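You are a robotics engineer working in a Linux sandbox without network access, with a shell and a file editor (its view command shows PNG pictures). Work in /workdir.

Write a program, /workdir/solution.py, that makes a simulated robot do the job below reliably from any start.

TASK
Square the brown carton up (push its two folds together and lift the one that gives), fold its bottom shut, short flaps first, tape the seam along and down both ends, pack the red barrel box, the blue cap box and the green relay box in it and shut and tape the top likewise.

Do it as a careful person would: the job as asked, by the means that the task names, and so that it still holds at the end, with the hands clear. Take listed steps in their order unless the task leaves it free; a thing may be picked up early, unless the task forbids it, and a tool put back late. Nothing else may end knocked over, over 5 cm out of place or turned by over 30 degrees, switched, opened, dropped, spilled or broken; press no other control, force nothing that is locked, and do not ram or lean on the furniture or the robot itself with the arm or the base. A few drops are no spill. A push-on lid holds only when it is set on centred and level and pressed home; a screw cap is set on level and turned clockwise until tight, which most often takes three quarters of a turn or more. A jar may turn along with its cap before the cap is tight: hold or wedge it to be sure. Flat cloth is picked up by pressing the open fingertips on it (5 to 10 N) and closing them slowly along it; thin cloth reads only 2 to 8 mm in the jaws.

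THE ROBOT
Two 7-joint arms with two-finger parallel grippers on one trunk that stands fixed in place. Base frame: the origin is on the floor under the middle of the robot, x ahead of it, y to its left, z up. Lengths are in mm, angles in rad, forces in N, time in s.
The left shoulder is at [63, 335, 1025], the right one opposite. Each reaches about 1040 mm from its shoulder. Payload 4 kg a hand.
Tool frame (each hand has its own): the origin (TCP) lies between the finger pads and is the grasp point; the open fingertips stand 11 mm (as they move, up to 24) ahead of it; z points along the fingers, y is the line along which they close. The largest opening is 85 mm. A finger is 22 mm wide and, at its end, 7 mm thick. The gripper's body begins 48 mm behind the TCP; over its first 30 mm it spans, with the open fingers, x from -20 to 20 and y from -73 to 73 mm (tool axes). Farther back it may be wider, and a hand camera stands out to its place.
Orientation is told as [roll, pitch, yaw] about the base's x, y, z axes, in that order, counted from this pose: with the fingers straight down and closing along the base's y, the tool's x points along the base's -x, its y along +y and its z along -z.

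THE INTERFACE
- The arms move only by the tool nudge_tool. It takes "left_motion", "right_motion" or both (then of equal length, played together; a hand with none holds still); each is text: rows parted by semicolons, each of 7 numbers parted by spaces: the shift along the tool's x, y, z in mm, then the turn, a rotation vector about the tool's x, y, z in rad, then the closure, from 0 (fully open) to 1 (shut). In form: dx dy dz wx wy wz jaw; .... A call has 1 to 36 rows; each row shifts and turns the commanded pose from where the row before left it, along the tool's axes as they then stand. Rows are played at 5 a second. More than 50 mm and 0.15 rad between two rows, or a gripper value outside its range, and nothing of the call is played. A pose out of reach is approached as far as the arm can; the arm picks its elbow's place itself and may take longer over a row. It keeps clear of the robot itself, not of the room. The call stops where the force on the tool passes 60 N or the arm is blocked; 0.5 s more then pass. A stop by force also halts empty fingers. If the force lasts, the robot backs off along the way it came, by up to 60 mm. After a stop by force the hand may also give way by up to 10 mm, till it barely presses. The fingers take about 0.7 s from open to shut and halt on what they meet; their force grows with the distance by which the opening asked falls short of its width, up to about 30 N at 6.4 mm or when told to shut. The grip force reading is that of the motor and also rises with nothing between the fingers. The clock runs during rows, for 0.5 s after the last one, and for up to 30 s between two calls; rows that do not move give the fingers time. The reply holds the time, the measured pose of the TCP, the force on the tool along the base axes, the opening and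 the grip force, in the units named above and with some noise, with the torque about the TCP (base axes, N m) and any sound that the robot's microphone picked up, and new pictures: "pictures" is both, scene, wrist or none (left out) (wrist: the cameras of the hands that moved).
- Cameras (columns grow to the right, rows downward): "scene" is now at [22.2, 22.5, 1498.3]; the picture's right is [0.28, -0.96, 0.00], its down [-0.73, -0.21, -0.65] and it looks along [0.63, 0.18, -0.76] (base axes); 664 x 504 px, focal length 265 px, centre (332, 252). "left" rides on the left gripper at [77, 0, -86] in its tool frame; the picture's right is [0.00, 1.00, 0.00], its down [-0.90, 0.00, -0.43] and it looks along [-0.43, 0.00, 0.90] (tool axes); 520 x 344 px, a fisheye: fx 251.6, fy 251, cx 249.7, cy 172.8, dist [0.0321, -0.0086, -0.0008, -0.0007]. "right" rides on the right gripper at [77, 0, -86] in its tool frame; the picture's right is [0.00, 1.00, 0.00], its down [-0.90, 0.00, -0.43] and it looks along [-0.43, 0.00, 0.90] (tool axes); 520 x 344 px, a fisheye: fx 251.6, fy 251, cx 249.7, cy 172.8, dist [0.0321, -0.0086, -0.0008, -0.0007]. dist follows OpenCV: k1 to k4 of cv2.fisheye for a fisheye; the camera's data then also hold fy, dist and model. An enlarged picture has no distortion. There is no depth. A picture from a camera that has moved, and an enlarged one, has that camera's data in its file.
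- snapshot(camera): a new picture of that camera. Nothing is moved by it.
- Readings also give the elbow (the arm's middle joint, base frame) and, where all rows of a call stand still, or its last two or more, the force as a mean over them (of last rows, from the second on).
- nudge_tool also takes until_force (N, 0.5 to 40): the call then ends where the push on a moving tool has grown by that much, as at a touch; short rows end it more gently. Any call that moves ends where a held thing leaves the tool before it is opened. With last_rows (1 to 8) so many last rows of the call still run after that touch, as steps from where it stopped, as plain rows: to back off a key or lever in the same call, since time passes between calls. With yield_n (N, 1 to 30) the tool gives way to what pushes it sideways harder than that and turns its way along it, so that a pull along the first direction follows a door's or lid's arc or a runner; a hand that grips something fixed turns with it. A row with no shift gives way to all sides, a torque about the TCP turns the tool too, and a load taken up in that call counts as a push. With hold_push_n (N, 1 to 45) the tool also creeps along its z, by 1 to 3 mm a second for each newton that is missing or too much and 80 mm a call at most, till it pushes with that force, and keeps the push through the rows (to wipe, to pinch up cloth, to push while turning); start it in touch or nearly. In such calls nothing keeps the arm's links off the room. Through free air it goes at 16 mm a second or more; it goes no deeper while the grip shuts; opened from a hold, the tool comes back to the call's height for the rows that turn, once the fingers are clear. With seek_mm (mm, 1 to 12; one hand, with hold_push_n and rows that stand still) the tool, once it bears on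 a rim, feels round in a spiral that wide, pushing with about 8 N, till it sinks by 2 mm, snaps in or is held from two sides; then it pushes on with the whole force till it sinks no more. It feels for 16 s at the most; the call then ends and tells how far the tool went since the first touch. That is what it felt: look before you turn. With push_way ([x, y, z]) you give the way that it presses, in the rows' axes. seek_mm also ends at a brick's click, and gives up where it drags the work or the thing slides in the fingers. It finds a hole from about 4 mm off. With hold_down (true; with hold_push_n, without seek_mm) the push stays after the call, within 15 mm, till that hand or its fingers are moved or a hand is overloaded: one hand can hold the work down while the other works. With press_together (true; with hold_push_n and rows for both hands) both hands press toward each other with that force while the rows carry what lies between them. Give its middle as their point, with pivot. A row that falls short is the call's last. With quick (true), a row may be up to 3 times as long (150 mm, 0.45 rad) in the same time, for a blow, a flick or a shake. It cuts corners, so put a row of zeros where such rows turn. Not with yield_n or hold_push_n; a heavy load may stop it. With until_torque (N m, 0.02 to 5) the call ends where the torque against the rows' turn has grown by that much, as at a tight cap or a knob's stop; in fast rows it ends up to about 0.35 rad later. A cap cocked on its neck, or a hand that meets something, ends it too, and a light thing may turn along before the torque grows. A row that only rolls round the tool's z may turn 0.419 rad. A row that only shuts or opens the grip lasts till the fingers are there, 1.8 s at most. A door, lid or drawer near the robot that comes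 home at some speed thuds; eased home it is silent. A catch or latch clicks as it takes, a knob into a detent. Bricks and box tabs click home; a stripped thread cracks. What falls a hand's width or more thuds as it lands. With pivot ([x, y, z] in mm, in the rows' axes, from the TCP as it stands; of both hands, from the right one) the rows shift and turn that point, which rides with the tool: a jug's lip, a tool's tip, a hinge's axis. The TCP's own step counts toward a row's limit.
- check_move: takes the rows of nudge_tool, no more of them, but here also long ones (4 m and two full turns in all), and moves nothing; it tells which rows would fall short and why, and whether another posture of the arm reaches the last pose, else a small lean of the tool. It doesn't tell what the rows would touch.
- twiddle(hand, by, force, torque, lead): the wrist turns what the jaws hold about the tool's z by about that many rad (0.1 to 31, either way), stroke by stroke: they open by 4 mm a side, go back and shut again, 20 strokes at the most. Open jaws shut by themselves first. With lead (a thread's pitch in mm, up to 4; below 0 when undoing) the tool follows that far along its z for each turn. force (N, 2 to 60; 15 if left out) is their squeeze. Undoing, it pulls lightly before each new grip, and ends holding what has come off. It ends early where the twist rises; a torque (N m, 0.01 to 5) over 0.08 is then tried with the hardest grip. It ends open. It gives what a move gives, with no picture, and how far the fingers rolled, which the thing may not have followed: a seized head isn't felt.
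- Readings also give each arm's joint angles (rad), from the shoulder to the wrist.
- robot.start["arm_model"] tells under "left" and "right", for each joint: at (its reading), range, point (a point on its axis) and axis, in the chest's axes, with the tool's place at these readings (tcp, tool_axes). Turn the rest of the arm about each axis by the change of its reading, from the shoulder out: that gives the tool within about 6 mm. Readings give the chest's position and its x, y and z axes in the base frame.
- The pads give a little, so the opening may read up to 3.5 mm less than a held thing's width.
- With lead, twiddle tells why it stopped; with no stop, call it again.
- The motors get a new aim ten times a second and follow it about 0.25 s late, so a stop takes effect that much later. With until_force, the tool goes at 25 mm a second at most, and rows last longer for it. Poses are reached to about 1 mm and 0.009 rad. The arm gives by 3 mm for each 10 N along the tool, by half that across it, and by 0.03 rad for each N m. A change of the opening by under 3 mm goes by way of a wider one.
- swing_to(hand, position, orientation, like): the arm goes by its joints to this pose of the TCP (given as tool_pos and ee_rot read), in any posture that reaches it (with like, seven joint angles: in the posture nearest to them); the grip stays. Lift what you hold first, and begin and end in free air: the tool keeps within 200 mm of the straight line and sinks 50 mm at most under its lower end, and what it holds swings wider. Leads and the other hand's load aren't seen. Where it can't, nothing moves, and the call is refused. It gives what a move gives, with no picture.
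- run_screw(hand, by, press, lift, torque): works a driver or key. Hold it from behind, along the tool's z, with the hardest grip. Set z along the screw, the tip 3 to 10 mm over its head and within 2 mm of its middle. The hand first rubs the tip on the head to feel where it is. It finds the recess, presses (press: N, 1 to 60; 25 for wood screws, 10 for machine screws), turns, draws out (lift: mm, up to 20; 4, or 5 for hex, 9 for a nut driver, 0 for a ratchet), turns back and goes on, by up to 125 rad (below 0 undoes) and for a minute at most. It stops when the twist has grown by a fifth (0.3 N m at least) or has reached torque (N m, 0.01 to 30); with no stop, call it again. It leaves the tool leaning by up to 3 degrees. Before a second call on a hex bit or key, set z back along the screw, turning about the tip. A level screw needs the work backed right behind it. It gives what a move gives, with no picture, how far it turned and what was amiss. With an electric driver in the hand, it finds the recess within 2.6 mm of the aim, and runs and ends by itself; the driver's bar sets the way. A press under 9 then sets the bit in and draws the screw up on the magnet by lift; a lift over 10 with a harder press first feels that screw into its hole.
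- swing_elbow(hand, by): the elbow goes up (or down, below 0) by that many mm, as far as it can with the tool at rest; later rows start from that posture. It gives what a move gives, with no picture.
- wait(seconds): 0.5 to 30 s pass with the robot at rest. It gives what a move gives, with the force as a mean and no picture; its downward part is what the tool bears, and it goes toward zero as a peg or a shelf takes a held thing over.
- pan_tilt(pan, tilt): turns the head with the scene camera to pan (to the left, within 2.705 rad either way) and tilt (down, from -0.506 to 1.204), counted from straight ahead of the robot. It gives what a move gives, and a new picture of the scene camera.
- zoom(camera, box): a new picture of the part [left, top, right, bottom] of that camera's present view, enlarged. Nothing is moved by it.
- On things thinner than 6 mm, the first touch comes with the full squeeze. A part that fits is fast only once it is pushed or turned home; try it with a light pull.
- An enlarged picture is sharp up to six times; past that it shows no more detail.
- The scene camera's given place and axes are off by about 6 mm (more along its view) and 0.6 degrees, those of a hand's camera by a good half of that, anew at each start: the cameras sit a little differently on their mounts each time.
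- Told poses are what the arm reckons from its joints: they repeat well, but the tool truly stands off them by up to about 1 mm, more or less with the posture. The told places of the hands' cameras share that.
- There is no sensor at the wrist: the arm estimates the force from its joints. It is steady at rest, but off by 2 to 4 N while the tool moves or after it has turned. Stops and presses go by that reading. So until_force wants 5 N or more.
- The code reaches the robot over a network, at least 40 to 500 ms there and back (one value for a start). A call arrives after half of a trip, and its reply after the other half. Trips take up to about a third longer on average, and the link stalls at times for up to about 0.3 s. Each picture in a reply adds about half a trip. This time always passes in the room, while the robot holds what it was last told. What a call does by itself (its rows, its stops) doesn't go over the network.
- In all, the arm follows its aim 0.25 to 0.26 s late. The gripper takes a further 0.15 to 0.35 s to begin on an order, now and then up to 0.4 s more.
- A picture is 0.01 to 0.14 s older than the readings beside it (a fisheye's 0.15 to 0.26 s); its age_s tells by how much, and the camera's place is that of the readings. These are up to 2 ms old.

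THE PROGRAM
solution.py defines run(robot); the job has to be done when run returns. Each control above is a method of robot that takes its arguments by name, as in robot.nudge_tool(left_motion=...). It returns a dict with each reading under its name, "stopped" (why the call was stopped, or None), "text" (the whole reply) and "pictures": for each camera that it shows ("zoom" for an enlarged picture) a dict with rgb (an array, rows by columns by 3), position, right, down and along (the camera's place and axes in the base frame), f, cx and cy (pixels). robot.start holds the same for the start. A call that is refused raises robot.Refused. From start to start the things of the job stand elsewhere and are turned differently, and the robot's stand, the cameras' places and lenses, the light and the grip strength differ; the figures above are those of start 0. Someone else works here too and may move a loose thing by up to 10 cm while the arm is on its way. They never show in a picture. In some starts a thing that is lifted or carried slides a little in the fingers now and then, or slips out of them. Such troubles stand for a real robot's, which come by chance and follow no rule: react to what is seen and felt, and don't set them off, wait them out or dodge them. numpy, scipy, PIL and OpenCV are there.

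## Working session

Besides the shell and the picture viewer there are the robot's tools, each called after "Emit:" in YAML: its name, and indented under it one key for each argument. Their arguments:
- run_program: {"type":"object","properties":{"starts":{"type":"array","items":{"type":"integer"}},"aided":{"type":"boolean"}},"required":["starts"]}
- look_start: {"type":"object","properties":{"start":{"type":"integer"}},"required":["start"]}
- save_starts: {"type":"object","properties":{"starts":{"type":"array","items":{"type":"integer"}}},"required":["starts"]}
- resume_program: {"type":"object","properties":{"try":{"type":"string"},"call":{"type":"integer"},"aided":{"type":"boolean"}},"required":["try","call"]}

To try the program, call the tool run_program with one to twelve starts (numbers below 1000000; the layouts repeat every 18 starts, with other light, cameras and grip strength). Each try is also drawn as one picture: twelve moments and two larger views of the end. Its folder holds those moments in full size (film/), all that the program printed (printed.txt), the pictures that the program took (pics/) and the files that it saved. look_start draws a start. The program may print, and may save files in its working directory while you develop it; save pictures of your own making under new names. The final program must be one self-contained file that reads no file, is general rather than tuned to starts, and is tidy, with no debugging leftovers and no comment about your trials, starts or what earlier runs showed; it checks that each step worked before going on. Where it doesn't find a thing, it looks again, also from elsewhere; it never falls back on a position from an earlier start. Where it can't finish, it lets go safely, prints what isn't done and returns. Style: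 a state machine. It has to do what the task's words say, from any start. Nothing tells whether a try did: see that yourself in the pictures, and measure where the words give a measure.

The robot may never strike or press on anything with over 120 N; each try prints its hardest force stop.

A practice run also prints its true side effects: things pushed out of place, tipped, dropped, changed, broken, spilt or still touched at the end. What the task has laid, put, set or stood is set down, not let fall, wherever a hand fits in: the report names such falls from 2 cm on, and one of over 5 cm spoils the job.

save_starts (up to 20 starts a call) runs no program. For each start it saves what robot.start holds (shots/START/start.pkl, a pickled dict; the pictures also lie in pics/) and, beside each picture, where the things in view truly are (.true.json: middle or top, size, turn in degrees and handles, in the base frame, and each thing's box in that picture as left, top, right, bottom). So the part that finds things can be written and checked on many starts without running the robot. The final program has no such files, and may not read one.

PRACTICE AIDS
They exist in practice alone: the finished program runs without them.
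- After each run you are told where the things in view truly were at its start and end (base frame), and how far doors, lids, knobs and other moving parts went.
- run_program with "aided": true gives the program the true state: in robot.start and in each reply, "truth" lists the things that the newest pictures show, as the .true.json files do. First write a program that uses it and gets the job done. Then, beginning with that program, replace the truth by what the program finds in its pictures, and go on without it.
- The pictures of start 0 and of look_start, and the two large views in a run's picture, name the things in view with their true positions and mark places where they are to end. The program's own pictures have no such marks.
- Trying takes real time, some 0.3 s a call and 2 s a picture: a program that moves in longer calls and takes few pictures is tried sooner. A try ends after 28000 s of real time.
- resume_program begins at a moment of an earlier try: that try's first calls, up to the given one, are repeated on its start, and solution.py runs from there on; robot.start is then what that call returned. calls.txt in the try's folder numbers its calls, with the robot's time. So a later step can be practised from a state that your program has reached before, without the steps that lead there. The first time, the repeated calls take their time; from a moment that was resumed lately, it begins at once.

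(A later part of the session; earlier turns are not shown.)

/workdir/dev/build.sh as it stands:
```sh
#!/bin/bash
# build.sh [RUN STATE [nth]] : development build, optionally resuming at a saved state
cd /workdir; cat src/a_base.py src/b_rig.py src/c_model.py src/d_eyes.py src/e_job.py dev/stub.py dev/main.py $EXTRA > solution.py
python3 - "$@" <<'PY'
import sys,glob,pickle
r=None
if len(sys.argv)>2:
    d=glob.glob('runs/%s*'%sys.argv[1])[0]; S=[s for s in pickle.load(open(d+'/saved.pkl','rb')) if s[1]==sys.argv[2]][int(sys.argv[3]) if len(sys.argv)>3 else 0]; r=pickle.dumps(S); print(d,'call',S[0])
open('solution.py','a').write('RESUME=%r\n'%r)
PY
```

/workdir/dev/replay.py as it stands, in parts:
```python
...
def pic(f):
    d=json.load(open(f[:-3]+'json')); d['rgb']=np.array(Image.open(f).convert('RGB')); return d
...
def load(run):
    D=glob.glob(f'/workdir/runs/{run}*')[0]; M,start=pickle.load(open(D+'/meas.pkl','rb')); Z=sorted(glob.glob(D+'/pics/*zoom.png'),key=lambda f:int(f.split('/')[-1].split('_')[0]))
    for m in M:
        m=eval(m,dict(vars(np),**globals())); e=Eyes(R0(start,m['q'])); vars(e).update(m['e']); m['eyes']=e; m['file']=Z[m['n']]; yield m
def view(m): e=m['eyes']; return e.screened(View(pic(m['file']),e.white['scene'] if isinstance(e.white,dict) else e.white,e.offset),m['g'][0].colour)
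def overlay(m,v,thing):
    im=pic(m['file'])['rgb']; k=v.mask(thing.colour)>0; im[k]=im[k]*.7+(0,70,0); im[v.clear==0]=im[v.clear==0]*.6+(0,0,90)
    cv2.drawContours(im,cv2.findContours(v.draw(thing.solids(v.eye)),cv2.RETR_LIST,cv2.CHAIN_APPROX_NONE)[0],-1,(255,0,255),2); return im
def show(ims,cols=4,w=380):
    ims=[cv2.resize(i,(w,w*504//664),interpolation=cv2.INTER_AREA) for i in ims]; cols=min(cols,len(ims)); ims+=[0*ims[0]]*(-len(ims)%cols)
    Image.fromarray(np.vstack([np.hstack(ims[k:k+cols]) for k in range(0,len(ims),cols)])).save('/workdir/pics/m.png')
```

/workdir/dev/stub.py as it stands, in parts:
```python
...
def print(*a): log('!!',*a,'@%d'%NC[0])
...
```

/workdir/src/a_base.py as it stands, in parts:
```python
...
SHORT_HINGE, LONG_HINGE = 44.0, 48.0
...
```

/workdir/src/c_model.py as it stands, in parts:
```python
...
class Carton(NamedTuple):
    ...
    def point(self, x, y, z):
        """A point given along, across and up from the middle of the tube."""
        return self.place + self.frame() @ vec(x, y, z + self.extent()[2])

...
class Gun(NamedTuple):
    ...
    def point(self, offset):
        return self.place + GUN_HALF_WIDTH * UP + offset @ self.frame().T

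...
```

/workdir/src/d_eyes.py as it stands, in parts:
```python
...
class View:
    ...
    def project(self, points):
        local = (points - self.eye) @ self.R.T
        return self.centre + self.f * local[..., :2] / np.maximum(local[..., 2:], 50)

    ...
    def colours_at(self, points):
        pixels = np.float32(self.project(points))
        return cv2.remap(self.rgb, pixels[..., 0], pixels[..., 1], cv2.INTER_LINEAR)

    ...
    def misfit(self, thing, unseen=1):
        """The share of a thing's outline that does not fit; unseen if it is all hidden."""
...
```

```bash
cd /workdir && sed -n 310,620p src/e_job.py; cat dev/stub.py dev/main.py dev/logs.py dev/replay.py dev/ed.py
```

```text
            across, lean = -carton.frame() @ carton.across(), 25 if hand == 'left' else 0
            point = carton.point(SIDE[hand] * HALF_LENGTH, 0, SHORT_HINGE + 62 + height)
            return Pose(point, axes(across * sind(lean) - UP * cosd(lean), across), jaw)

        past = goal._replace(yaw=70, shear=-46) if seen.shear > 0 else goal._replace(shear=-2 * seen.shear)
        self.steer(pose, past, goal)
        return self.true_up

    # Folding the flaps.

    def fold_short(self):
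        """Fold the short flaps well past shut, so that they spring back to about level."""
        rig, carton = self.rig, self.look('shear')
        end = 130 if self.packed else 153
        self.hover(lambda h: on_flap(carton, 'short', h, 0, 20).moved(50 * UP))
        rig.both(lambda h: [on_flap(carton, 'short', h, 0, 20)], guard=15)
        rig.both(lambda h: [on_flap(carton, 'short', h, a) for a in np.linspace(0, end, 14)], touch=25)
        self.release_flaps('short', end)
        # Lying flaps catch more light than the inside of the carton between them.
        spots = np.array([[self.carton.point(x + dx, y, SHORT_HINGE + 4) for dx in (-12, 0, 12) for y in (-60, -50)]
                          for x in (-75, 0, 75)])
        left, inside, right = np.median(self.eyes.view_of([self.carton]).colours_at(spots)[..., 0], axis=1)
        if min(left, right) < 1.3 * inside:
            self.carton = carton
            raise Trouble('the short flaps are not folded')
        return self.turn_to_tape

    def release_flaps(self, kind, angle):
        """Let two folded flaps take a set, and let them go."""
        rig, carton = self.rig, self.carton
        rig.wait(CREASE_TIME)
        rig.both(lambda h: [on_flap(carton, kind, h, a) for a in np.linspace(.8 * angle, angle / 2, 5)])
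        rig.both(lambda h: [rig.aim[h].moved(80 * UP)])
        self.carton = carton._replace(**{kind: SET * angle})
        self.look()

    def taping_pose(self):
        """The carton with its seam turned so that the right arm reaches both ends."""
        yaw = ((512 if self.packed else 532) - self.taping_spot[0]) / 6.1
        return self.carton._replace(place=self.taping_spot, yaw=yaw, shear=0)

    def stands_to_tape(self):
        goal = self.taping_pose()
        return distance(self.carton, goal) < 12 and abs(self.carton.yaw - goal.yaw) < 4

    def turn_by_flaps(self, goal):
        def pose(hand, carton, height, jaw):
            point = carton.point(60 * SIDE[hand] - 15, HALF_WIDTH * SIDE[hand], LONG_HINGE + 62 + height)
            return Pose(point, carton.frame() @ axes(-UP, AHEAD), jaw)

        self.look('shear')
        self.steer(pose, goal)

    def turn_to_tape(self):
        self.turn_by_flaps(self.taping_pose())
        return self.fold_long

    def fold_long(self):
        """Fold the long flaps down on the short ones."""
        rig, carton = self.rig, self.look('shear', 'long')

        def pose(hand, angle, gap=0):
            return on_flap(carton, 'long', hand, angle, gap)

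        if distance(carton, self.taping_pose()) > 30 and carton.long < 10:
            return self.turn_to_tape
        self.hover(lambda h: pose(h, 0, 20).moved(50 * UP))
        rig.go('right', pose('right', 0, 20))
        if self.packed:
            # Over the boxes the short flaps take too little set, and would jam the long ones.
            # The left hand holds them down, and the carton still, until one long flap lies on them.
            tip = carton.place + carton.frame() @ vec(0, 26, FLOOR + self.packed[-1].size()[2] - 8)
            hold = tips_at(tip, carton.frame() @ axes(-UP, LEFT), .75)
            rig.go('left', pose('left', 0, 20).moved(65 * UP), hold.moved(180 * UP), hold.moved(70 * UP))
            rig.go('left', hold, touch=20)
            rig.go('right', *(pose('right', a) for a in np.linspace(0, 60, 9)), step=4, guard=28)
            rig.go('left', hold.moved(180 * UP), pose('left', 0, 20).moved(65 * UP), step=15)
            rig.go('right', *(pose('right', a, (60 - a) / 4) for a in np.linspace(60, 90, 5)), step=12)
        rig.go('left', pose('left', 0, 20))
        hands = HANDS[:1] if self.packed else HANDS
        rig.move({h: [pose(h, a, -a / 18) for a in np.linspace(0, 90, 12)] for h in hands}, step=5, guard=28)
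        self.release_flaps('long', 90)
        self.carton = self.eyes.find(self.carton, self.carton._replace(long=0), free=('long',))
        if self.carton.long < 35:
            raise Trouble('the long flaps are not folded')
        self.done(f'fold the {self.upper_side()} shut')
        return self.take_gun

    # Taping.

    def gun_is_home(self):
        self.gun = self.eyes.find(self.gun, self.gun._replace(roll=180 - self.gun.roll))
        turned = wrap(self.gun.yaw - self.gun_home.yaw)
        return distance(self.gun, self.gun_home) < 35 and abs(turned) < 15 and self.gun.roll == 0

    def fetch_gun(self):
        """Slide a gun that has been moved or dropped back to its place."""
        self.park()
        if self.gun_is_home():
            return self.take_gun if self.to_do else None
        gun, home = self.gun, self.gun_home
        if gun.roll:
            raise Trouble('the tape gun lies on its wrong side')
        angle = np.clip(wrap(home.yaw - gun.yaw), -90, 90)
        facing = AHEAD if abs(wrap(gun.yaw + angle / 2)) < 90 else -AHEAD

        def pose(place, yaw, lift):
            moved = gun._replace(place=place + lift * UP, yaw=yaw)
            return Pose(moved.point(GUN_GRIP - 8 * AHEAD), axes(-UP, moved.frame() @ facing), .4)

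        self.pick('right', gun, pose(gun.place, gun.yaw, 0), GUN_WIDTHS)
        self.put('right', pose(gun.place, gun.yaw, 2),
                 *(pose(home.place, gun.yaw + a, 2) for a in np.linspace(0, angle, 7)), jaw=.4)
        self.gun = gun._replace(place=home.place, yaw=gun.yaw + angle)
        return self.fetch_gun

    def take_gun(self):
        """Grip the gun's handle, and raise it with its roller down."""
        self.look('shear', 'long')
        if not self.stands_to_tape():
            self.carry(self.taping_pose())
            return self.take_gun
        if not self.gun_is_home():
            return self.fetch_gun
        path = gun_raising(self.gun, 1)
        self.pick('right', self.gun, path[0].gripping(.4), GUN_WIDTHS)
        self.hub = self.eyes.hub()
        self.rig.go('right', *path, step=12)
        return self.tape

    def check_gun(self):
        if np.sum(self.eyes.hub() != self.hub) > .25 * np.sum(self.hub):
            raise Trouble('the tape gun has slid in the fingers')

    def tape(self):
        """Roll tape up the far end, along the seam and down the near end, and cut it there."""
        rig, carton, frame = self.rig, self.carton, self.carton.frame()
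        wall = HALF_LENGTH + SKIN + ROLLER_RADIUS

        def at(x, z, lean, y=0):
            return gun_pose(carton.top(x, y, z), frame @ turn(LEFT, lean) @ GUN_UPRIGHT)

        def roll(*points, step=5):
            rig.go('right', *(at(*point) for point in points), step=step, guard=24)

        # The left hand holds the flaps down and the carton still, first ahead of the gun, then behind it.
        both_flaps = tips_at(carton.top(-85, 0, -10), frame @ axes(vec(.35, 0, -1), AHEAD), .3, edge=-1)
        far_half = tips_at(carton.top(75, 20, -10), axes(vec(-.12, -.5, -.85), frame @ AHEAD), SHUT)
        self.check_gun()
        self.eyes.confirm(carton)
        rig.swing('left', both_flaps.moved(140 * UP))
        rig.go('left', both_flaps.moved(70 * UP))
        rig.go('left', both_flaps, step=8)
        for point in ((50, 50, 0, -170), (wall, 45, 10), (wall + 12, 10, 20), (wall + 4, -37, 40)):
            rig.go('right', at(*point), step=15)
            self.check_gun()
        roll((wall - 9, -40, 42), (wall - 13, 2, 45), step=4)
        roll((wall + 2, 0, 40), (wall + 2, 12, 15), (118, 18, 0), (103, 18, -8))
        self.check_gun()
        roll((103, 6, -8), (10, 6, -8), (10, 11, -8))
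        rig.go('left', both_flaps.moved(40 * UP), both_flaps.moved(frame @ vec(0, 90, 50)),
               far_half.moved(frame @ vec(-100, 70, 50)), step=15)
        roll((10, 6, -8), (-60, 6, -8))
        rig.go('left', far_half.moved(frame @ vec(0, 40, 45)), far_half.moved(20 * UP), far_half, step=12)
        roll((-104, 6, -8), (-106, 17, -8))
        self.check_gun()
        roll((-120, 15, -50), (-wall - 4, 5, -72), (-wall - 4, -6, -72))
        roll((9 - wall, -13, -72), (13 - wall, -41, -72), step=4)
        rig.heard.clear()
        for lean in (-50, -45, -41, -37, -33):
            rig.go('right', at(6 - wall, -38, lean))
            if 'snap' in rig.heard and 'rip' not in rig.heard:
                break
            rig.heard.clear()
        rig.go('right', at(-wall - 15, -38, lean), step=15)
        rig.go('left', far_half.moved(60 * UP), step=15)
        return self.lay_gun_down

    def lay_gun_down(self):
        """Take the gun off the carton and lay it in its place, feeling for the table in case it has slid."""
        rig, carton = self.rig, self.carton
        frame = rig.aim['right'].R @ GUN_HAND.T
        roller = rig.aim['right'].p + frame @ (GUN_ROLLER - GUN_GRIP - 20 * AHEAD)
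        beside = carton.frame() @ LEFT * min(0, (carton.place - roller) @ carton.frame() @ LEFT - 150)
        if beside.any():
            clear = gun_pose(roller, blend(frame, GUN_UPRIGHT, .5))
            rig.go('right', clear, clear.moved(beside + 30 * UP), step=15)
        path = gun_raising(self.gun_home, LIFT_OFF)[::-1]
        rig.go('right', path[0].moved(120 * UP), step=15)
        rig.go('right', path[0], touch=8)
        slid = (rig.aim['right'].p - path[0].p)[2] / sind(90 * LIFT_OFF)
        self.gun = self.gun_home
        self.put('right', *(pose.moved(-slid * pose.R @ GUN_HAND.T @ AHEAD) for pose in path), jaw=.4)
        return self.inspect_tape

    def inspect_tape(self):
        """See that tape covers the seam and runs down both ends; else tape again."""
        carton, end = self.look('shear', 'long'), HALF_LENGTH + SKIN
        view, across = self.eyes.view_of([carton]), carton.frame() @ LEFT
        faintest = min(view.contrast(carton.top(-100, 0, 0), carton.top(100, 0, 0), across),
                       view.contrast(carton.top(-end, 0, -15), carton.top(-end, 0, -48), across))
        if faintest > TAPE_CONTRAST:
            behind = Pose(carton.top(end, 0, 45), carton.frame() @ axes(vec(0, .4, -1), AHEAD), .5)
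            self.rig.swing('right', behind.moved(50 * UP))
            self.rig.go('right', self.rig.within_reach('right', behind))
            view = self.eyes.from_hand('right')
            faintest = view.contrast(carton.top(end, 0, -15), carton.top(end, 0, -48), across)
        if faintest <= TAPE_CONTRAST:
            print(f'inspect_tape: the {self.upper_side()} is not wholly taped')
            return self.take_gun
        self.carton = carton._replace(short=90, long=90)
        self.done(f'tape the {self.upper_side()}')
        return self.fetch_gun if self.packed else self.turn_over

    # Packing.

    def turn_over(self):
        """Give the carton a quarter turn toward standing on its taped bottom."""
        carton = self.before_tumble = self.look()
        if abs(carton.place[0] - self.turning_spot[0]) > 55:
            self.carry(carton._replace(place=self.turning_spot, yaw=0))
        else:
            self.carry(Carton('on end' if carton.stance == 'inverted' else 'upright', self.turning_spot, 0), -90)
        return self.check_stance

    def turn_to_pack(self):
        self.turn_by_flaps(Carton('upright', self.packing_spot, 90))
        return self.take_box

    def in_carton(self, y, z, jaw):
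        """The hand with a box so far to the left of the carton's middle and above its floor."""
        frame = turn(UP, self.carton.yaw - 90)
        return Pose(self.carton.place + frame @ vec(0, y, FLOOR + BOX_GRIP + z), frame @ BOX_HAND, jaw)

    def take_box(self):
        """Pick up the next box, or first draw it to where the hand has room and reach."""
        rig, carton = self.rig, self.look('shear')
        if np.linalg.norm(carton.place - self.packing_spot) > 30 or abs(carton.yaw - 90) > 10:
            return self.turn_to_pack
        if not self.loose:
            return self.fold_short
        try:
            box = self.loose[0] = self.eyes.find(*self.loose[0].on_each_side())
        except Trouble:
            return self.look_inside
        grasp = box.grasp()
        cramped = np.all(np.abs(box.place - carton.place)[:2] < (HALF_WIDTH + 90, HALF_LENGTH + 90))
        if cramped or rig.arms['left'].stretch(grasp.moved(20 * UP)) > 720:
            way = unit(vec(450, carton.place[1] + 400, TABLE) - box.place)
            grasp = Pose(grasp.p + 3 * UP, turn(np.cross(UP, way), 20) @ axes(-UP, grasp.R[:, 0]), grasp.jaw)
            self.pick('left', box, grasp, BOX_WIDTHS)
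            self.put('left', grasp.moved(5 * UP), grasp.moved(70 * way + 5 * UP), grasp.moved(70 * way), jaw=grasp.jaw)
            self.loose[0] = box._replace(place=box.place + 70 * way)
            return self.take_box
        self.pick('left', box, grasp, BOX_WIDTHS)
        return self.pack_box

    def look_inside(self):
        """Look for a box that is not on the table in the carton."""
        raise Trouble(f'the {self.loose[0].name} is not to be seen')

    def pack_box(self):
        """Set the box down in the carton: the first on the right, the next on the left, the last between."""
        rig, y = self.rig, (-36, 36, 0)[len(self.packed)]
        over = self.in_carton(0, 185, SHUT)
        raised = rig.aim['left'].moved(UP * (over.p - rig.aim['left'].p)[2])
        rig.go('left', rig.within_reach('left', raised), over.moved(260 * LEFT), step=20)
        self.carton = self.eyes.find(self.carton)
        rig.go('left', self.in_carton(0, 185, SHUT), step=20)
        rig.go('left', self.in_carton(.8 * y, 120, SHUT), guard=10)
        rig.go('left', self.in_carton(y, 60, SHUT), guard=10)
        rig.go('left', self.in_carton(y, -2, SHUT), touch=10)
        self.put('left', rig.aim['left'].moved(UP), jaw=.33)
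        self.packed.append(self.loose.pop(0))
        self.done(f'pack the {self.packed[-1].name}')
        rig.go('left', rig.aim['left'].moved(36 * UP), self.in_carton(0, 70, .33), step=10)
        if len(self.packed) == 2:
            # Opening fingers part the two boxes without pushing the carton.
            rig.go('left', self.in_carton(0, 70, .95))
            if not rig.go('left', self.in_carton(0, 4, .95), touch=10):
                rig.go('left', *(self.in_carton(0, reach_of_tips(jaw) - 20, jaw) for jaw in np.linspace(.8, 0, 9)))
                rig.go('left', self.in_carton(0, 0, .33))
        rig.go('left', self.in_carton(0, 200, .33), step=20)
        return self.take_box

    def put_box_back(self):
        rig, grasp = self.rig, self.loose[0].grasp()
        self.park()
        rig.swing('left', grasp.gripping(SHUT).moved(80 * UP))
        rig.go('left', grasp.gripping(SHUT), touch=8)
        self.put('left', rig.aim['left'], jaw=grasp.jaw)


import builtins, pickle, sys, functools
_log=open('log.txt','w'); _tr=open('trace.txt','w')
def log(*a): builtins.print(*a,file=_log,flush=True)
def print(*a): log('!!',*a,'@%d'%NC[0])
np.set_printoptions(precision=1,suppress=True,linewidth=200)
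_call=Rig.call; TRUTH={}; NC=[0]; SAVED=[]; MEAS=[]; INHAND={}; LAST={'z':0}
NAMES={'red':'red barrel box','blue':'blue cap box','green':'green relay box','orange and red':'red tape gun'}
I=lambda v:','.join('%d'%round(x) for x in v)
def _line():
    f=sys._getframe(); out=[]
    while f:
        if isinstance(f.f_locals.get('self'),Job) and f.f_code.co_name!='run': out.append('%s:%d'%(f.f_code.co_name,f.f_lineno-f.f_code.co_firstlineno))
        f=f.f_back
    return '/'.join(out[::-1])
def _flaps():
    out=[]
    for n,t in sorted(TRUTH.items()):
        if 'now' in t and abs(t['now'])>4.5 and abs(t['now']-90)>4.5 and n not in('right wall','back wall'): out.append(''.join(w[0] for w in n.split()).upper().replace('BF','b').replace('TF','t')+'=%.0f'%t['now'])
        elif n=='brown carton': out.insert(0,'C%s y%g t%s'%(I(t['centre']),t['yaw'],t.get('tilt')))
    return ' '.join(out)
def call(s,control,**kw):
    NC[0]+=1; o=_call(s,control,**kw); LAST['z']+=control=='zoom'
    if 'truth' in o:
        TRUTH.clear()
        for t in o['truth']: TRUTH[t['name'].replace('brown carton ','')]=t
    if 'left_elbow' in o:
        builtins.print(NC[0],control[:7],_line(),'t%.0f'%o['time_s'],*['%s p%s q%s F%s w%.0f|'%(h[0],I(s.measured(h,0).p),I(s.joints(h)*100),I(s.force(h)),s.width(h)) for h in HANDS],_flaps(),o.get('heard',''),(o.get('stopped') or '')[:40],file=_tr,flush=True)
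        for h in HANDS:
            if not s.held[h]: INHAND.pop(h,None); continue
            m=s.measured(h,0); c=[(np.linalg.norm(vec(*TRUTH[n]['centre'])-m.p),n) for n in NAMES.values() if n in TRUTH]
            if h not in INHAND and c and min(c)[0]<90: INHAND[h]=[min(c)[1],vec(0,0,14*(h=='left'))]
            if h in INHAND and INHAND[h][0] in TRUTH:
                t=TRUTH[INHAND[h][0]]; d=(GUN_HAND if h=='right' else np.eye(3))@m.R.T@(t['centre']-m.p)+(GUN_GRIP if h=='right' else 0)
                if np.linalg.norm(((d-INHAND[h][1])*(1,0,1)))>4: log('  INHAND',t['name'][:9],I(d),'tilt',t.get('tilt'),'@%d'%NC[0],_line(),'w%.0f'%s.width(h)); INHAND[h][1]=d
        if 'thud' in str(o.get('heard')): log('  THUD',NC[0],_line())
    if o.get('stopped') and 'left the tool' not in o['stopped']: log('  STOP',NC[0],_line(),o['stopped'][:60])
    return o
Rig.call=call
def true(c):
    T=TRUTH
    try:
        if not isinstance(c,Carton): t=T[NAMES[c.colour]]; return c._replace(place=vec(*t['centre'][:2],TABLE),yaw=c.yaw+wrap(t['yaw']-c.yaw))
        if c.stance=='lying': t=T['brown carton']; return c._replace(place=vec(*t['centre'][:2],TABLE),yaw=t['yaw']+180)
        m=(vec(*T['brown carton']['centre'])+T['back wall']['centre'])/2; m[2]=TABLE
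        if c.stance=='on end': return c._replace(place=m)
        v=vec(*T['brown carton']['centre'])-T['back wall']['centre']; yaw=c.yaw+wrap(T['brown carton']['yaw']-c.yaw,180)
        return c._replace(place=m,yaw=yaw,shear=wrap(yaw+90-np.degrees(np.arctan2(v[1],v[0])),180))
    except KeyError: return None
_fit=View.fit
def fit(v,g,free=()):
    r=_fit(v,g,free); who=sys._getframe(1).f_code.co_name
    if who=='fit_near': return r
    s=LAST['job'].eyes; t=true(r); m=v.misfit(r,who!='confirm')
    with np.printoptions(precision=4,threshold=10**9): MEAS.append(repr(dict(n=LAST['z']-1,state=LAST['state'],who=who,g=g,free=free,t=t,r=r,m=m,q={h:s.rig.joints(h) for h in HANDS},e={k:v for k,v in vars(s).items() if k not in('rig','scene')})))
    pickle.dump((MEAS,{k:s.rig.robot.start[k] for k in('arm_model','chest position')}),open('meas.pkl','wb'))
    e=[] if t is None else [*(r.place-t.place)[:2],r.yaw-t.yaw]
    log('  SEE' if m>.17 or max(np.abs(e+[0]))>5.5 else '  see',who[0],getattr(r,'stance',r.colour)[:6],I([*r.place[:2],*r[r._fields.index('yaw'):]]),'m%.2f'%m,'e'+I(e)); return r
View.fit=fit
_cal=Eyes.calibrate
def cal(s,S): _cal(s,S); log('  cal' if len(S)==6 else '  CAL',len(S),s.offset,'edge',s.table_edge())
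Eyes.calibrate=cal
_con=View.contrast
def con(v,*a): c=_con(v,*a); log('  C%.2f'%c); return c
View.contrast=con
_hub=Eyes.hub
def hub(s):
    h=_hub(s); r=LAST['job'].hub
    if LAST['state']!='take_gun': log('  H%.0f'%(100*np.sum(h!=r)/max(r.sum(),1)))
    return h
Eyes.hub=hub
def _state(f):
    @functools.wraps(f)
    def g(job):
        s=job.eyes; log('==',f.__name__,NC[0]); LAST.update(state=f.__name__,job=job)
        d={k:v for k,v in vars(job).items() if k not in('rig','eyes','visits','interrupted','hub')}; e={k:v for k,v in vars(s).items() if k not in('rig','scene')}
        with np.printoptions(precision=4,threshold=10**9): SAVED.append((NC[0],f.__name__,repr((d,e,s.rig.held,{h:s.rig.aim[h].jaw for h in HANDS}))))
        pickle.dump(SAVED,open('saved.pkl','wb'))
        try: return f(job)
        except Trouble as t:
            import traceback; log('  AT','/'.join('%s:%d'%(fr.f_code.co_name,n-fr.f_code.co_firstlineno) for fr,n in list(traceback.walk_tb(t.__traceback__))[1:3])); raise
    return g
for _n in 'recover survey lay_out square check_stance true_up fold_short turn_to_tape fold_long fetch_gun flip_gun take_gun tape lay_gun_down inspect_tape turn_over turn_to_pack take_box look_inside pack_box'.split():
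    if hasattr(Job,_n): setattr(Job,_n,_state(getattr(Job,_n)))


def run(robot):
    robot.start.setdefault('pictures',{}); job=Job(robot); state=job.survey
    if RESUME:
        n,name,r=pickle.loads(RESUME); NC[0]=n; d,e,job.rig.held,jaw=eval(r,dict(vars(np),**globals())); vars(job).update(d); vars(job.eyes).update(e); state=getattr(job,name); job.eyes.turn_head(0,.9)
        for h in HANDS: job.rig.aim[h]=job.rig.aim[h].gripping(jaw[h])
    job.run(state)
import sys,glob,re
R=sorted(glob.glob('/workdir/runs/*')); pre=sys.argv[1] if len(sys.argv)>1 else R[-1].split('/')[-1][:3]
AB=dict(survey='sv',lay_out='lo',square='sq',check_stance='cs',true_up='tu',fold_short='fs',turn_to_tape='tt',fold_long='fl',take_gun='tg',tape='T',lay_gun_down='lg',inspect_tape='it',turn_over='to',turn_to_pack='tp',take_box='tb',pack_box='pb',fetch_gun='fg',recover='rec')
for d in R:
    if not d.split('/')[-1].startswith(pre): continue
    out=[]
    for l in open(d+'/log.txt'):
        w=l.split()
        if w[0]=='==': out.append(AB.get(w[1],w[1]))
        elif w[0] not in('see','cal') or len(sys.argv)>2: out.append(' '.join(w) if len(w)==1 else '['+' '.join(w)[:150]+']')
    print(d.split('/')[-1],' '.join(out))
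import sys,json,glob,pickle,numpy as np
from PIL import Image
for f in ('a_base','b_rig','c_model','d_eyes'): exec(open(f'/workdir/src/{f}.py').read())
I=lambda v:','.join('%d'%round(x) for x in v)
def pic(f):
    d=json.load(open(f[:-3]+'json')); d['rgb']=np.array(Image.open(f).convert('RGB')); return d
class R0:
    def __init__(s,start,q): s.arms={h:Arm(h,start) for h in HANDS}; s.joints=q.get; s.reply={'pictures':{}}
def load(run):
    D=glob.glob(f'/workdir/runs/{run}*')[0]; M,start=pickle.load(open(D+'/meas.pkl','rb')); Z=sorted(glob.glob(D+'/pics/*zoom.png'),key=lambda f:int(f.split('/')[-1].split('_')[0]))
    for m in M:
        m=eval(m,dict(vars(np),**globals())); e=Eyes(R0(start,m['q'])); vars(e).update(m['e']); m['eyes']=e; m['file']=Z[m['n']]; yield m
def view(m): e=m['eyes']; return e.screened(View(pic(m['file']),e.white['scene'] if isinstance(e.white,dict) else e.white,e.offset),m['g'][0].colour)
def overlay(m,v,thing):
    im=pic(m['file'])['rgb']; k=v.mask(thing.colour)>0; im[k]=im[k]*.7+(0,70,0); im[v.clear==0]=im[v.clear==0]*.6+(0,0,90)
    cv2.drawContours(im,cv2.findContours(v.draw(thing.solids(v.eye)),cv2.RETR_LIST,cv2.CHAIN_APPROX_NONE)[0],-1,(255,0,255),2); return im
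def show(ims,cols=4,w=380):
    ims=[cv2.resize(i,(w,w*504//664),interpolation=cv2.INTER_AREA) for i in ims]; cols=min(cols,len(ims)); ims+=[0*ims[0]]*(-len(ims)%cols)
    Image.fromarray(np.vstack([np.hstack(ims[k:k+cols]) for k in range(0,len(ims),cols)])).save('/workdir/pics/m.png')
def sub(f,a,b,n=1):
    s=open(f).read(); assert a in s,(f,a); open(f,'w').write(s.replace(a,b,n))
A='/workdir/src/a_base.py'; B='/workdir/src/b_rig.py'; M='/workdir/src/c_model.py'; E='/workdir/src/d_eyes.py'; J='/workdir/src/e_job.py'; S='/workdir/dev/stub.py'
```

```bash
cd /workdir && ls runs | tail -8 && python3 dev/logs.py 047 | cut -c1-1500; nproc; free -g; df -h . | tail -1
```

```text
046_start3
046_start7
047_start0
047_start1
047_start10
047_start2
047_start4
047_start7
047_start0 sv [SEE m lying 598,78,90,88,0,0 m0.05 e3,-7,0] lo lo sq cs tu tu fs [AT fold_short:14] [!! fold_short: the short flaps are not folded @130] rec fs [SEE m invert 524,43,91,2,0,0 m0.20 e0,-1,0] [SEE c invert 524,43,91,2,0,0 m0.20 e0,-1,0] [AT fold_short:14] [!! fold_short: the short flaps are not folded @148] rec fs [SEE m invert 525,42,91,3,0,0 m0.20 e0,-1,-1] [SEE c invert 524,42,91,3,0,0 m0.19 e0,-1,-1] [AT fold_short:14] [!! fold_short: the short flaps are not folded @166] rec fs [SEE m invert 524,42,91,2,0,0 m0.20 e0,-1,-1] [SEE c invert 524,42,91,2,0,0 m0.19 e0,-1,-1] [AT fold_short:14] [!! fold_short: the short flaps are not folded @184] rec fs [SEE m invert 524,41,91,3,0,0 m0.20 e0,-1,-1] [SEE c invert 524,42,92,3,0,0 m0.20 e0,-1,0] [AT fold_short:14] [!! fold_short: the short flaps are not folded @202] [!! Not done: fold the bottom shut, tape the bottom, pack the red box, pack the green box, pack the blue box, fold the top shut, tape the top @202]
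047_start1 sv [SEE m lying 540,107,103,88,0,0 m0.07 e11,-2,0] lo lo sq cs tu tu fs tt fl tg [SEE c orange 503,-379,10,0 m0.06 e-6,2,0] T H2 H1 H2 H2 H2 H4 [STOP 201 tape:28 stopped in row 4 (right hand): the force on the tool changed] [AT tape:28/roll:1] [!! tape: stopped in row 4 (right hand): the force on the tool changed by as much as was asked; the commanded pose now lies on the row's line, as far a] rec lg it C0.01 C0.02 [!! inspect_tape: the bottom is not wholly taped @215] tg [SEE c orange 503,-375,10,0 m0.07 e-6,2,0] T H2 H2 H3 H2 H3 [INHAND red tape 4,1,0 tilt 90 @245 tape:23 w22] H4 [STOP 247 tape:25 stopped in row 16 (right hand): the force on the tool change] [AT tape:25/roll:1] [!! tape: stopped in row 16 (right hand): the force on the tool changed by as much as was asked; the commanded pose now lies on the row's line, as far ] rec lg it C0.01 C0.01 [!! inspect_tape: the bottom is not wholly taped @262] tg [INHAND red tape 4,1,0 tilt 87 @274 take_gun:11 w22] T H3 H3 H3 H3 H3 H5 [STOP 297 tape:28 stopped in row 13 (right hand): the force on the tool change] [AT tape:28/roll:1] [!! tape: stopped in row 13 (right hand): the force on the tool changed by as much as was asked; the commanded pose now lies on the row's line, as far ] rec lg it C0.03 C0.01 [!! inspect_tape: the bottom is not wholly taped @311] tg T H1 H1 H2 H1 H1 [INHAND red tape 4,1,1 tilt 90 @341 tape:23 w22] H4 H4 [STOP 352 tape:32 stopped in row 11 (right hand): the force on the tool change] [AT tape:
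047_start10 sv [SEE m lying 639,-4,106,88,0,0 m0.10 e13,1,1] lo lo sq [STOP 66 square:28 stopped in row 27 (right hand): the arm was blocked (hand on] [AT square:28/both:2] [!! square: stopped in row 27 (right hand): the arm was blocked (hand on something outside); the commanded pose is now the measured one @66] rec cs sq lo lo sq [STOP 103 square:28 stopped in row 27 (right hand): the arm was blocked; the com] [AT square:28/both:2] [!! square: stopped in row 27 (right hand): the arm was blocked; the commanded pose is now the measured one @103] rec cs sq lo lo sq cs tu tu fs [AT fold_short:14] [!! fold_short: the short flaps are not folded @205] rec fs [SEE m invert 571,-11,91,2,0,0 m0.20 e] [SEE c invert 571,-11,91,2,0,0 m0.19 e0,-1,1] [AT fold_short:14] [!! fold_short: the short flaps are not folded @223] rec fs [SEE m invert 571,-12,91,2,0,0 m0.20 e] [SEE c invert 571,-12,91,2,0,0 m0.19 e0,-1,1] [AT fold_short:14] [!! fold_short: the short flaps are not folded @241] rec fs [SEE m invert 571,-13,91,2,0,0 m0.20 e] [SEE c invert 571,-14,91,2,0,0 m0.19 e0,-1,1] [AT fold_short:14] [!! fold_short: the short flaps are not folded @259] rec fs [SEE m invert 570,-15,91,3,0,0 m0.20 e] [SEE c invert 571,-15,91,3,0,0 m0.19 e0,-1,1] [AT fold_short:14] [!! fold_short: the short flaps are not folded @277] [!! Not done: fold the bottom shut, tape the bottom, pack the red box, pack the green box, pack the blue box, fold the top shut, tape the top @277]
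047_start2 sv [SEE m lying 601,65,90,88,0,0 m0.08 e-8,-2,0] lo lo sq cs tu tu fs tt fl tg T H8 H8 H8 H8 H8 H9 H4 lg it C0.54 C0.51 C0.14 to cs to cs tp tb pb tb pb [STOP 330 pack_box:18 stopped in row 3 (left hand): the force on the tool changed] tb pb [STOP 347 pack_box:10 stopped in row 2 (left hand): the force on the tool changed] tb fs tt fl [STOP 398 fold_long:17 stopped in row 3 (left hand): the force on the tool changed] [SEE m uprigh 532,19,-75,-4,78,54 m0.54 e1,6,-67] [SEE m uprigh 532,19,-75,-4,78,54 m0.54 e1,6,-67] [SEE m uprigh 528,26,-1,-4,78,54 m0.39 e-3,13,7] [SEE m uprigh 528,23,-3,-4,78,54 m0.36 e-3,10,5] [SEE m uprigh 587,-669,49,-4,78,54 m0.16 e56,-682,57] [SEE m uprigh 678,-333,-374,-4,78,71 m1.00 e147,-346,-6] [SEE m uprigh 676,-382,-396,-4,78,100 m0.98 e145,-395,-28] [AT fold_long:27] [!! fold_long: the long flaps are not folded @427] rec fl tt fl tg T H8 H8 H8 H8 H8 H8 H3 lg it C0.49 C0.56 C0.12 fg
047_start4 sv [SEE m lying 551,36,68,88,0,0 m0.05 e16,3,1] lo lo sq cs tu tu fs tt fl tg T H2 H2 H2 H2 H2 H4 H4 [STOP 205 tape:32 stopped in row 13 (right hand): the force on the tool change] [AT tape:32/roll:1] [!! tape: stopped in row 13 (right hand): the force on the tool changed by as much as was asked; the commanded pose now lies on the row's line, as far ] rec lg it C0.49 C0.00 [!! inspect_tape: the bottom is not wholly taped @219] tg T H2 H2 H2 H2 H2 H4 H4 lg it C0.51 C0.22 C0.16 to cs to cs tp tb pb tb pb [STOP 385 pack_box:18 stopped in row 3 (left hand): the force on the tool changed] tb pb [STOP 404 pack_box:10 stopped in row 2 (left hand): the force on the tool changed] tb fs tt fl [STOP 455 fold_long:17 stopped in row 3 (left hand): the force on the tool changed] [SEE m uprigh 471,-31,-2,-2,78,54 m0.38 e-2,-5,-3] [SEE m uprigh 472,-31,-2,-2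,78,54 m0.39 e-1,-5,-3] [SEE m uprigh 472,-31,-2,-2,78,54 m0.39 e-1,-5,-3] [SEE m uprigh 472,-34,-4,-2,78,54 m0.40 e-1,-8,-5] [SEE m uprigh 470,-23,3,-2,78,54 m0.40 e-3,3,2] [SEE m uprigh 470,-26,1,-2,78,54 m0.42 e-3,1,0] [SEE m uprigh 470,-24,2,-2,78,54 m0.41 e-3,3,1] [AT fold_long:24/release_flaps:7] [!! fold_long: the carton is not to be seen @484] rec fl [SEE m uprigh 472,-31,-2,-2,78,90 m0.33 e-1,-5,-3] [SEE m uprigh 472,-31,-2,-2,78,90 m0.32 e-1,-5,-3] tt fl tg T H2 H3 H3 H3 H3 H5 H5 lg it C0.42 C0.15 C0.12 fg
047_start7 sv [SEE m lying 482,-58,83,88,0,0 m0.04 e-8,10,1] [CAL 5 [ 4.9 -2.1 8.7 -0. -0.2 0.4] edge 247.0] lo lo sq cs tu tu fs tt fl tg T H1 H1 H1 H1 H1 H5 H5 lg it C0.22 C0.42 C0.16 to cs to cs to cs tp tb pb tb pb [INHAND green rel -1,0,18 tilt 1 @337 pack_box:7 w46] [STOP 340 pack_box:10 stopped in row 3 (left hand): the force on the tool changed] [STOP 345 pack_box:18 stopped in row 3 (left hand): the force on the tool changed] tb [SEE c blue 648,95,-49,0 m0.83 e31,22,-33] [AT take_box:20/pick:5] [!! take_box: the blue box has moved @354] rec tb [SEE m blue 616,73,2,90 m0.58 e-8,13,18] [SEE m blue 616,73,3,90 m0.58 e-8,13,19] pb [INHAND blue cap 0,1,19 tilt 0 @371 pack_box:5 w44] [STOP 376 pack_box:10 stopped in row 2 (left hand): the force on the tool changed] tb fs tt fl [STOP 425 fold_long:17 stopped in row 3 (left hand): the force on the tool changed] [SEE m uprigh 351,-33,20,-2,78,54 m0.34 e-1,-2,0] [SEE m uprigh 351,-34,20,-2,78,54 m0.35 e-1,-3,0] [SEE m uprigh 351,-33,20,-2,78,54 m0.34 e-1,-2,0] [SEE m uprigh 352,-33,20,-2,78,54 m0.35 e-1,-2,0] [SEE m uprigh 353,-34,20,-2,78,54 m0.35 e1,-3,0] [SEE m uprigh 349,-33,20,-2,78,54 m0.32 e-3,-2,0] [SEE m uprigh 349,-32,20,-2,78,54 m0.31 e-3,-1,0] [AT fold_long:24/release_flaps:7] [!! fold_long: the carton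 is not to be seen @458] rec fl [SEE m uprigh 352,-33,20,0,78,56 m0.33 e-1,-2,0] [SEE m uprigh 352,-33,20,-1,78,88 m0.28 e-1,-2,0] [SEE m uprigh 352,-33,20,0,78,91 m0.29 e-1,-2,0] [SEE m uprigh 352,-33,20,-1,78,93 m0.
2
               total        used        free      shared  buff/cache   available
Mem:               3           0           3           0           0           3
Swap:              0           0           0
/dev/vda        252G  2.3G   79G   3% /
```

```bash
cd /workdir && cat > /tmp/a.py <<'E'
exec(open('dev/replay.py').read())
ims=[]
for run in ('047_start0','047_start10','047_start2','047_start4'):
    k=0
    for m in load(run):
        if m['state']=='fold_short' and m['g'][0].short>50:
            v=view(m); im=pic(m['file'])['rgb']; c=m['r']
            spots = np.array([[c.point(x + dx, y, SHORT_HINGE + 4) for dx in (-12, 0, 12) for y in (-60, -50)] for x in (-75, 0, 75)])
            for p in v.project(spots).reshape(-1,2): cv2.circle(im,np.int32(p).tolist(),2,(0,255,0),-1)
            print(run,c.stance,np.median(v.colours_at(spots)[...,0],axis=1),[round(v.misfit(c._replace(short=s)),3) for s in (0,20,40,60,75,90,110)])
            ims.append(im); k+=1
            if k>=(1 if run[-1]=='0' else 2): break
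show(ims,3,500)
E
python3 /tmp/a.py
```

```text
047_start0 inverted [0.41644838 0.3033774  0.38167313] [np.float64(0.199), np.float64(0.087), np.float64(0.087), np.float64(0.087), np.float64(0.087), np.float64(0.087), np.float64(0.087)]
047_start10 inverted [0.5237813  0.33899784 0.3823328 ] [np.float64(0.199), np.float64(0.082), np.float64(0.082), np.float64(0.082), np.float64(0.082), np.float64(0.082), np.float64(0.082)]
047_start2 inverted [0.64437026 0.16171794 0.5842235 ] [np.float64(0.211), np.float64(0.104), np.float64(0.104), np.float64(0.104), np.float64(0.104), np.float64(0.104), np.float64(0.104)]
047_start2 upright [0.69727767 0.1737374  0.6229569 ] [np.float64(0.22), np.float64(0.109), np.float64(0.109), np.float64(0.109), np.float64(0.109), np.float64(0.109), np.float64(0.109)]
047_start4 inverted [0.6499688  0.19195004 0.57284534] [np.float64(0.212), np.float64(0.099), np.float64(0.099), np.float64(0.099), np.float64(0.099), np.float64(0.099), np.float64(0.099)]
047_start4 upright [0.6983948 0.1691376 0.6247045] [np.float64(0.219), np.float64(0.122), np.float64(0.122), np.float64(0.122), np.float64(0.122), np.float64(0.122), np.float64(0.122)]
```

View /workdir/pics/m.png

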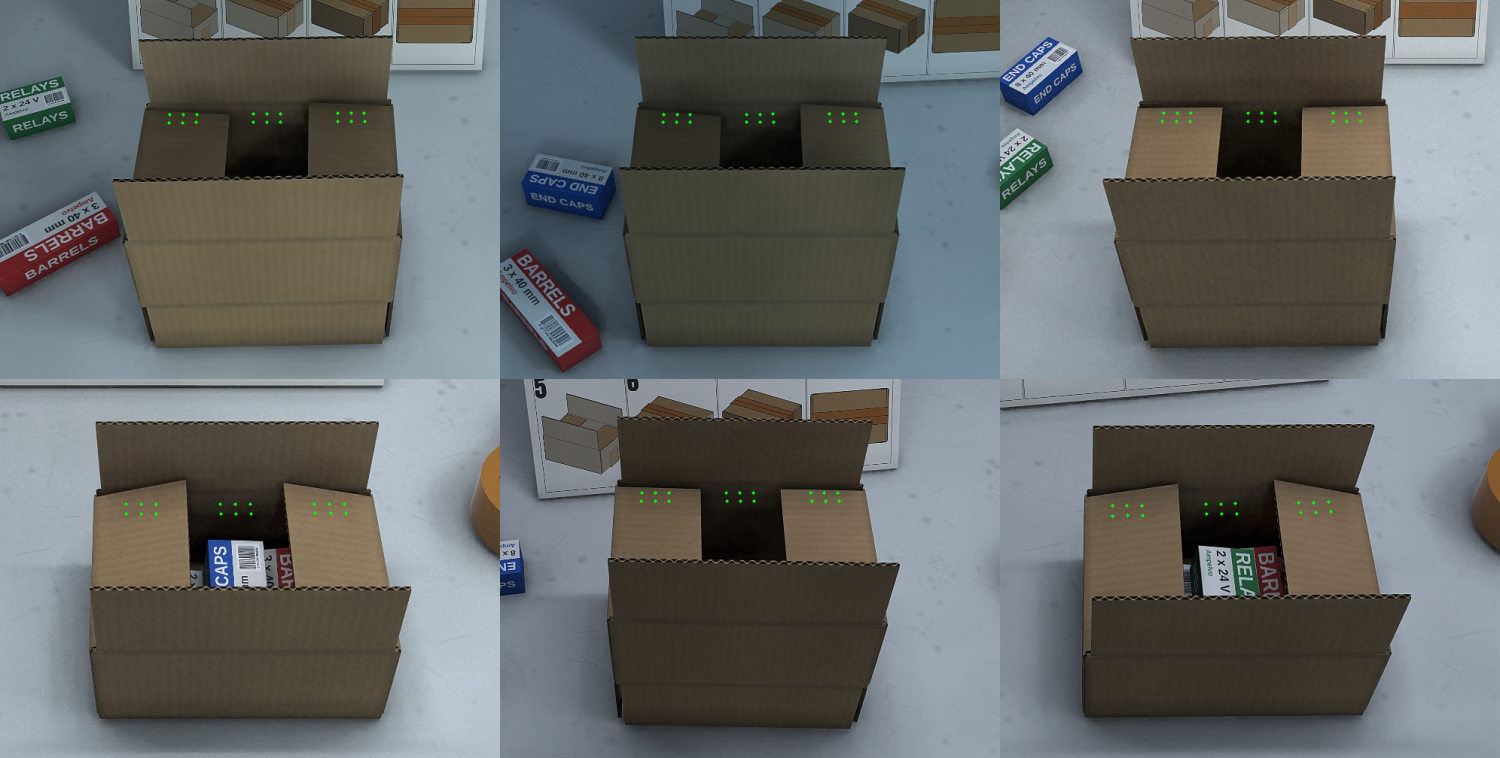

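```bash
cd /workdir && cat > /tmp/a.py <<'E'
exec(open('dev/replay.py').read())
ims=[]
for run in ('047_start0','047_start10','047_start1','047_start2','047_start4','047_start7','046_start3'):
    k=0; seen=set()
    for m in load(run if run!='047_start1' else '047_start1/'):
        if m['state']=='fold_short' and m['who']=='measure':
            c=m['r']; key=(c.stance,c.short>0)
            if key in seen: continue
            seen.add(key); v=view(m)
            out=[]
            for ys in ((-60,-50),(-30,-20),(-15,-5)):
                spots = np.array([[c.point(x + dx, y, SHORT_HINGE + 4) for dx in (-12, 0, 12) for y in ys] for x in (-75, 0, 75)])
                l,i,r=np.median(v.colours_at(spots)[...,0],axis=1); out.append('%.2f %.2f %.2f r%.1f'%(l,i,r,min(l,r)/i))
            print(run,key,out,'%.2f'%(v.misfit(c._replace(short=0))-v.misfit(c._replace(short=90))))
        if m['state']=='fold_long' and m['m']>.25 and k<2:
            ims.append(overlay(m,view(m),m['r']) if k else pic(m['file'])['rgb']); k+=1
show(ims,3,500)
E
python3 /tmp/a.py
```

```text
047_start0 ('inverted', False) ['0.21 0.28 0.30 r0.8', '0.12 0.22 0.20 r0.5', '0.10 0.16 0.17 r0.6'] -0.06
047_start0 ('inverted', True) ['0.42 0.30 0.38 r1.3', '0.48 0.17 0.42 r2.5', '0.48 0.09 0.41 r4.6'] 0.11
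047_start10 ('inverted', False) ['0.22 0.31 0.28 r0.7', '0.09 0.18 0.23 r0.5', '0.07 0.12 0.21 r0.6'] -0.06
047_start10 ('inverted', True) ['0.52 0.34 0.38 r1.1', '0.56 0.12 0.43 r3.7', '0.53 0.07 0.43 r5.8'] 0.12Traceback (most recent call last):
  File "/tmp/a.py", line 5, in <module>
    for m in load(run if run!='047_start1' else '047_start1/'):
             ~~~~^^^^^^^^^^^^^^^^^^^^^^^^^^^^^^^^^^^^^^^^^^^^^
  File "<string>", line 10, in load
NotADirectoryError: [Errno 20] Not a directory: '/workdir/runs/047_start1/log.txt/meas.pkl'
```

View /workdir/pics/m.png

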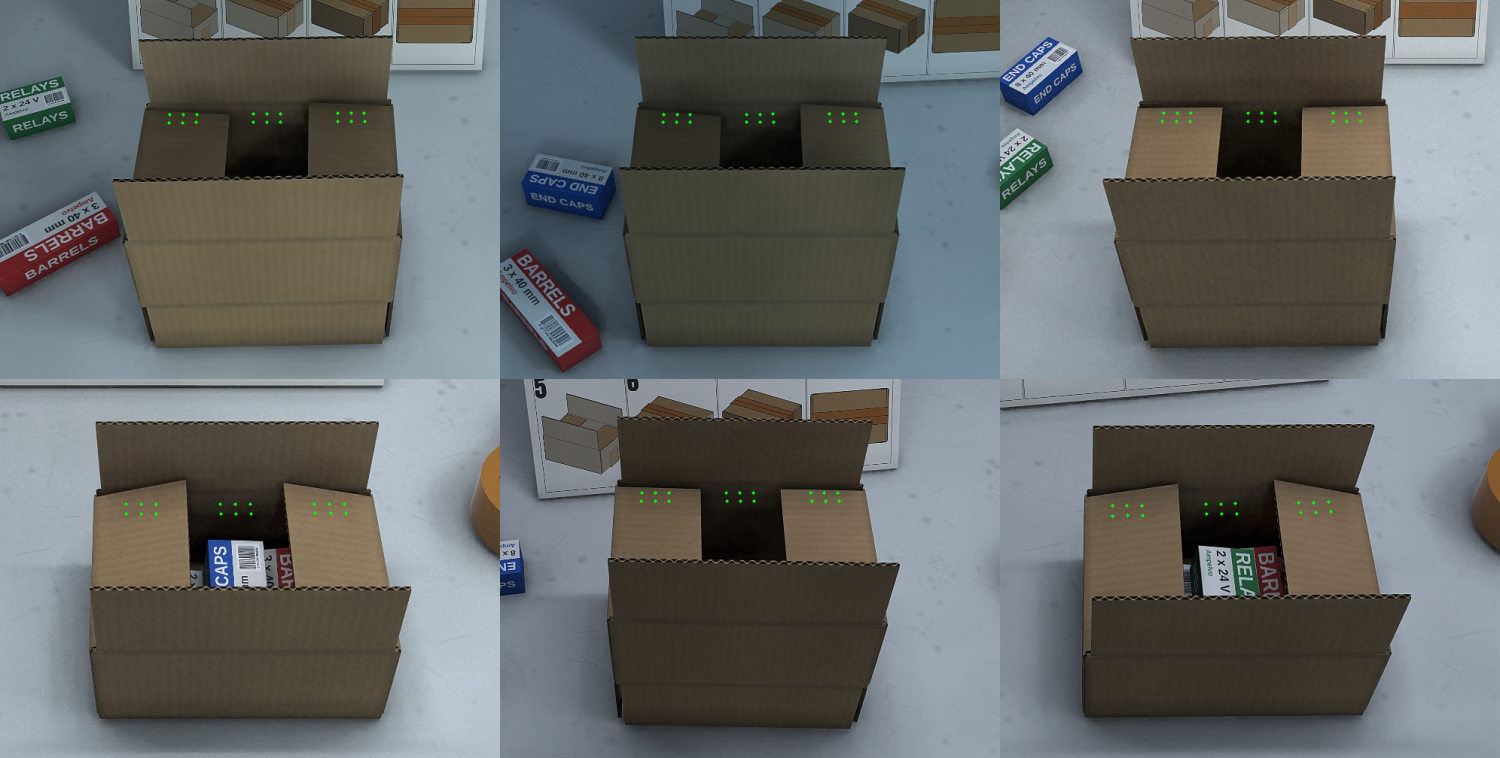

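```bash
cd /workdir && sed -i "s|D=glob.glob(f'/workdir/runs/{run}\*')\[0\]|D=sorted(glob.glob(f'/workdir/runs/{run}*'))[0]|" dev/replay.py && sed -i "s|d=glob.glob('runs/%s\*'%sys.argv\[1\])\[0\]|d=sorted(glob.glob('runs/%s*'%sys.argv[1]))[0]|" dev/build.sh && sed -i "s|load(run if run!='047_start1' else '047_start1/')|load(run)|; s|,'046_start3'||; s|show(ims,3,500)|show(ims,3,400)|" /tmp/a.py && python3 /tmp/a.py
```

```text
047_start0 ('inverted', False) ['0.21 0.28 0.30 r0.8', '0.12 0.22 0.20 r0.5', '0.10 0.16 0.17 r0.6'] -0.06
047_start0 ('inverted', True) ['0.42 0.30 0.38 r1.3', '0.48 0.17 0.42 r2.5', '0.48 0.09 0.41 r4.6'] 0.11
047_start10 ('inverted', False) ['0.22 0.31 0.28 r0.7', '0.09 0.18 0.23 r0.5', '0.07 0.12 0.21 r0.6'] -0.06
047_start10 ('inverted', True) ['0.52 0.34 0.38 r1.1', '0.56 0.12 0.43 r3.7', '0.53 0.07 0.43 r5.8'] 0.12
047_start1 ('inverted', False) ['0.18 0.21 0.20 r0.9', '0.16 0.20 0.18 r0.8', '0.14 0.19 0.18 r0.7'] -0.05
047_start1 ('inverted', True) ['0.63 0.21 0.59 r2.8', '0.73 0.15 0.66 r4.5', '0.73 0.12 0.67 r5.6'] 0.09
047_start1 ('upright', False) ['0.17 0.23 0.23 r0.7', '0.09 0.08 0.19 r1.1', '0.10 0.86 0.27 r0.1'] -0.05
047_start1 ('upright', True) ['0.67 0.17 0.62 r3.8', '0.71 0.04 0.69 r19.6', '0.71 0.69 0.69 r1.0'] 0.11
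047_start2 ('inverted', False) ['0.17 0.18 0.20 r0.9', '0.14 0.18 0.15 r0.8', '0.14 0.17 0.13 r0.8'] -0.06
047_start2 ('inverted', True) ['0.64 0.16 0.58 r3.6', '0.74 0.11 0.66 r6.2', '0.75 0.08 0.66 r8.4'] 0.11
047_start2 ('upright', False) ['0.19 0.23 0.20 r0.8', '0.12 0.18 0.17 r0.7', '0.08 0.77 0.12 r0.1'] -0.05
047_start2 ('upright', True) ['0.70 0.17 0.62 r3.6', '0.73 0.14 0.70 r5.1', '0.74 0.67 0.69 r1.0'] 0.11
047_start4 ('inverted', False) ['0.18 0.21 0.16 r0.8', '0.13 0.18 0.15 r0.7', '0.13 0.17 0.15 r0.8'] -0.05
047_start4 ('inverted', True) ['0.65 0.19 0.57 r3.0', '0.74 0.10 0.66 r6.4', '0.75 0.08 0.67 r8.5'] 0.11
047_start4 ('upright', False) ['0.17 0.24 0.21 r0.7', '0.11 0.07 0.18 r1.4', '0.10 1.08 0.27 r0.1'] -0.06
047_start4 ('upright', True) ['0.70 0.17 0.62 r3.7', '0.76 0.03 0.71 r24.5', '0.76 1.01 0.70 r0.7'] 0.10
047_start7 ('inverted', False) ['0.20 0.24 0.23 r0.8', '0.17 0.23 0.22 r0.7', '0.16 0.22 0.22 r0.7'] -0.04
047_start7 ('inverted', True) ['0.63 0.24 0.61 r2.5', '0.74 0.18 0.69 r3.8', '0.75 0.16 0.69 r4.4'] 0.09
047_start7 ('upright', False) ['0.18 0.24 0.25 r0.7', '0.13 0.29 0.22 r0.4', '0.12 1.05 0.28 r0.1'] -0.06
047_start7 ('upright', True) ['0.68 0.16 0.64 r4.0', '0.75 0.15 0.72 r4.9', '0.76 0.97 0.72 r0.7'] 0.10
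```

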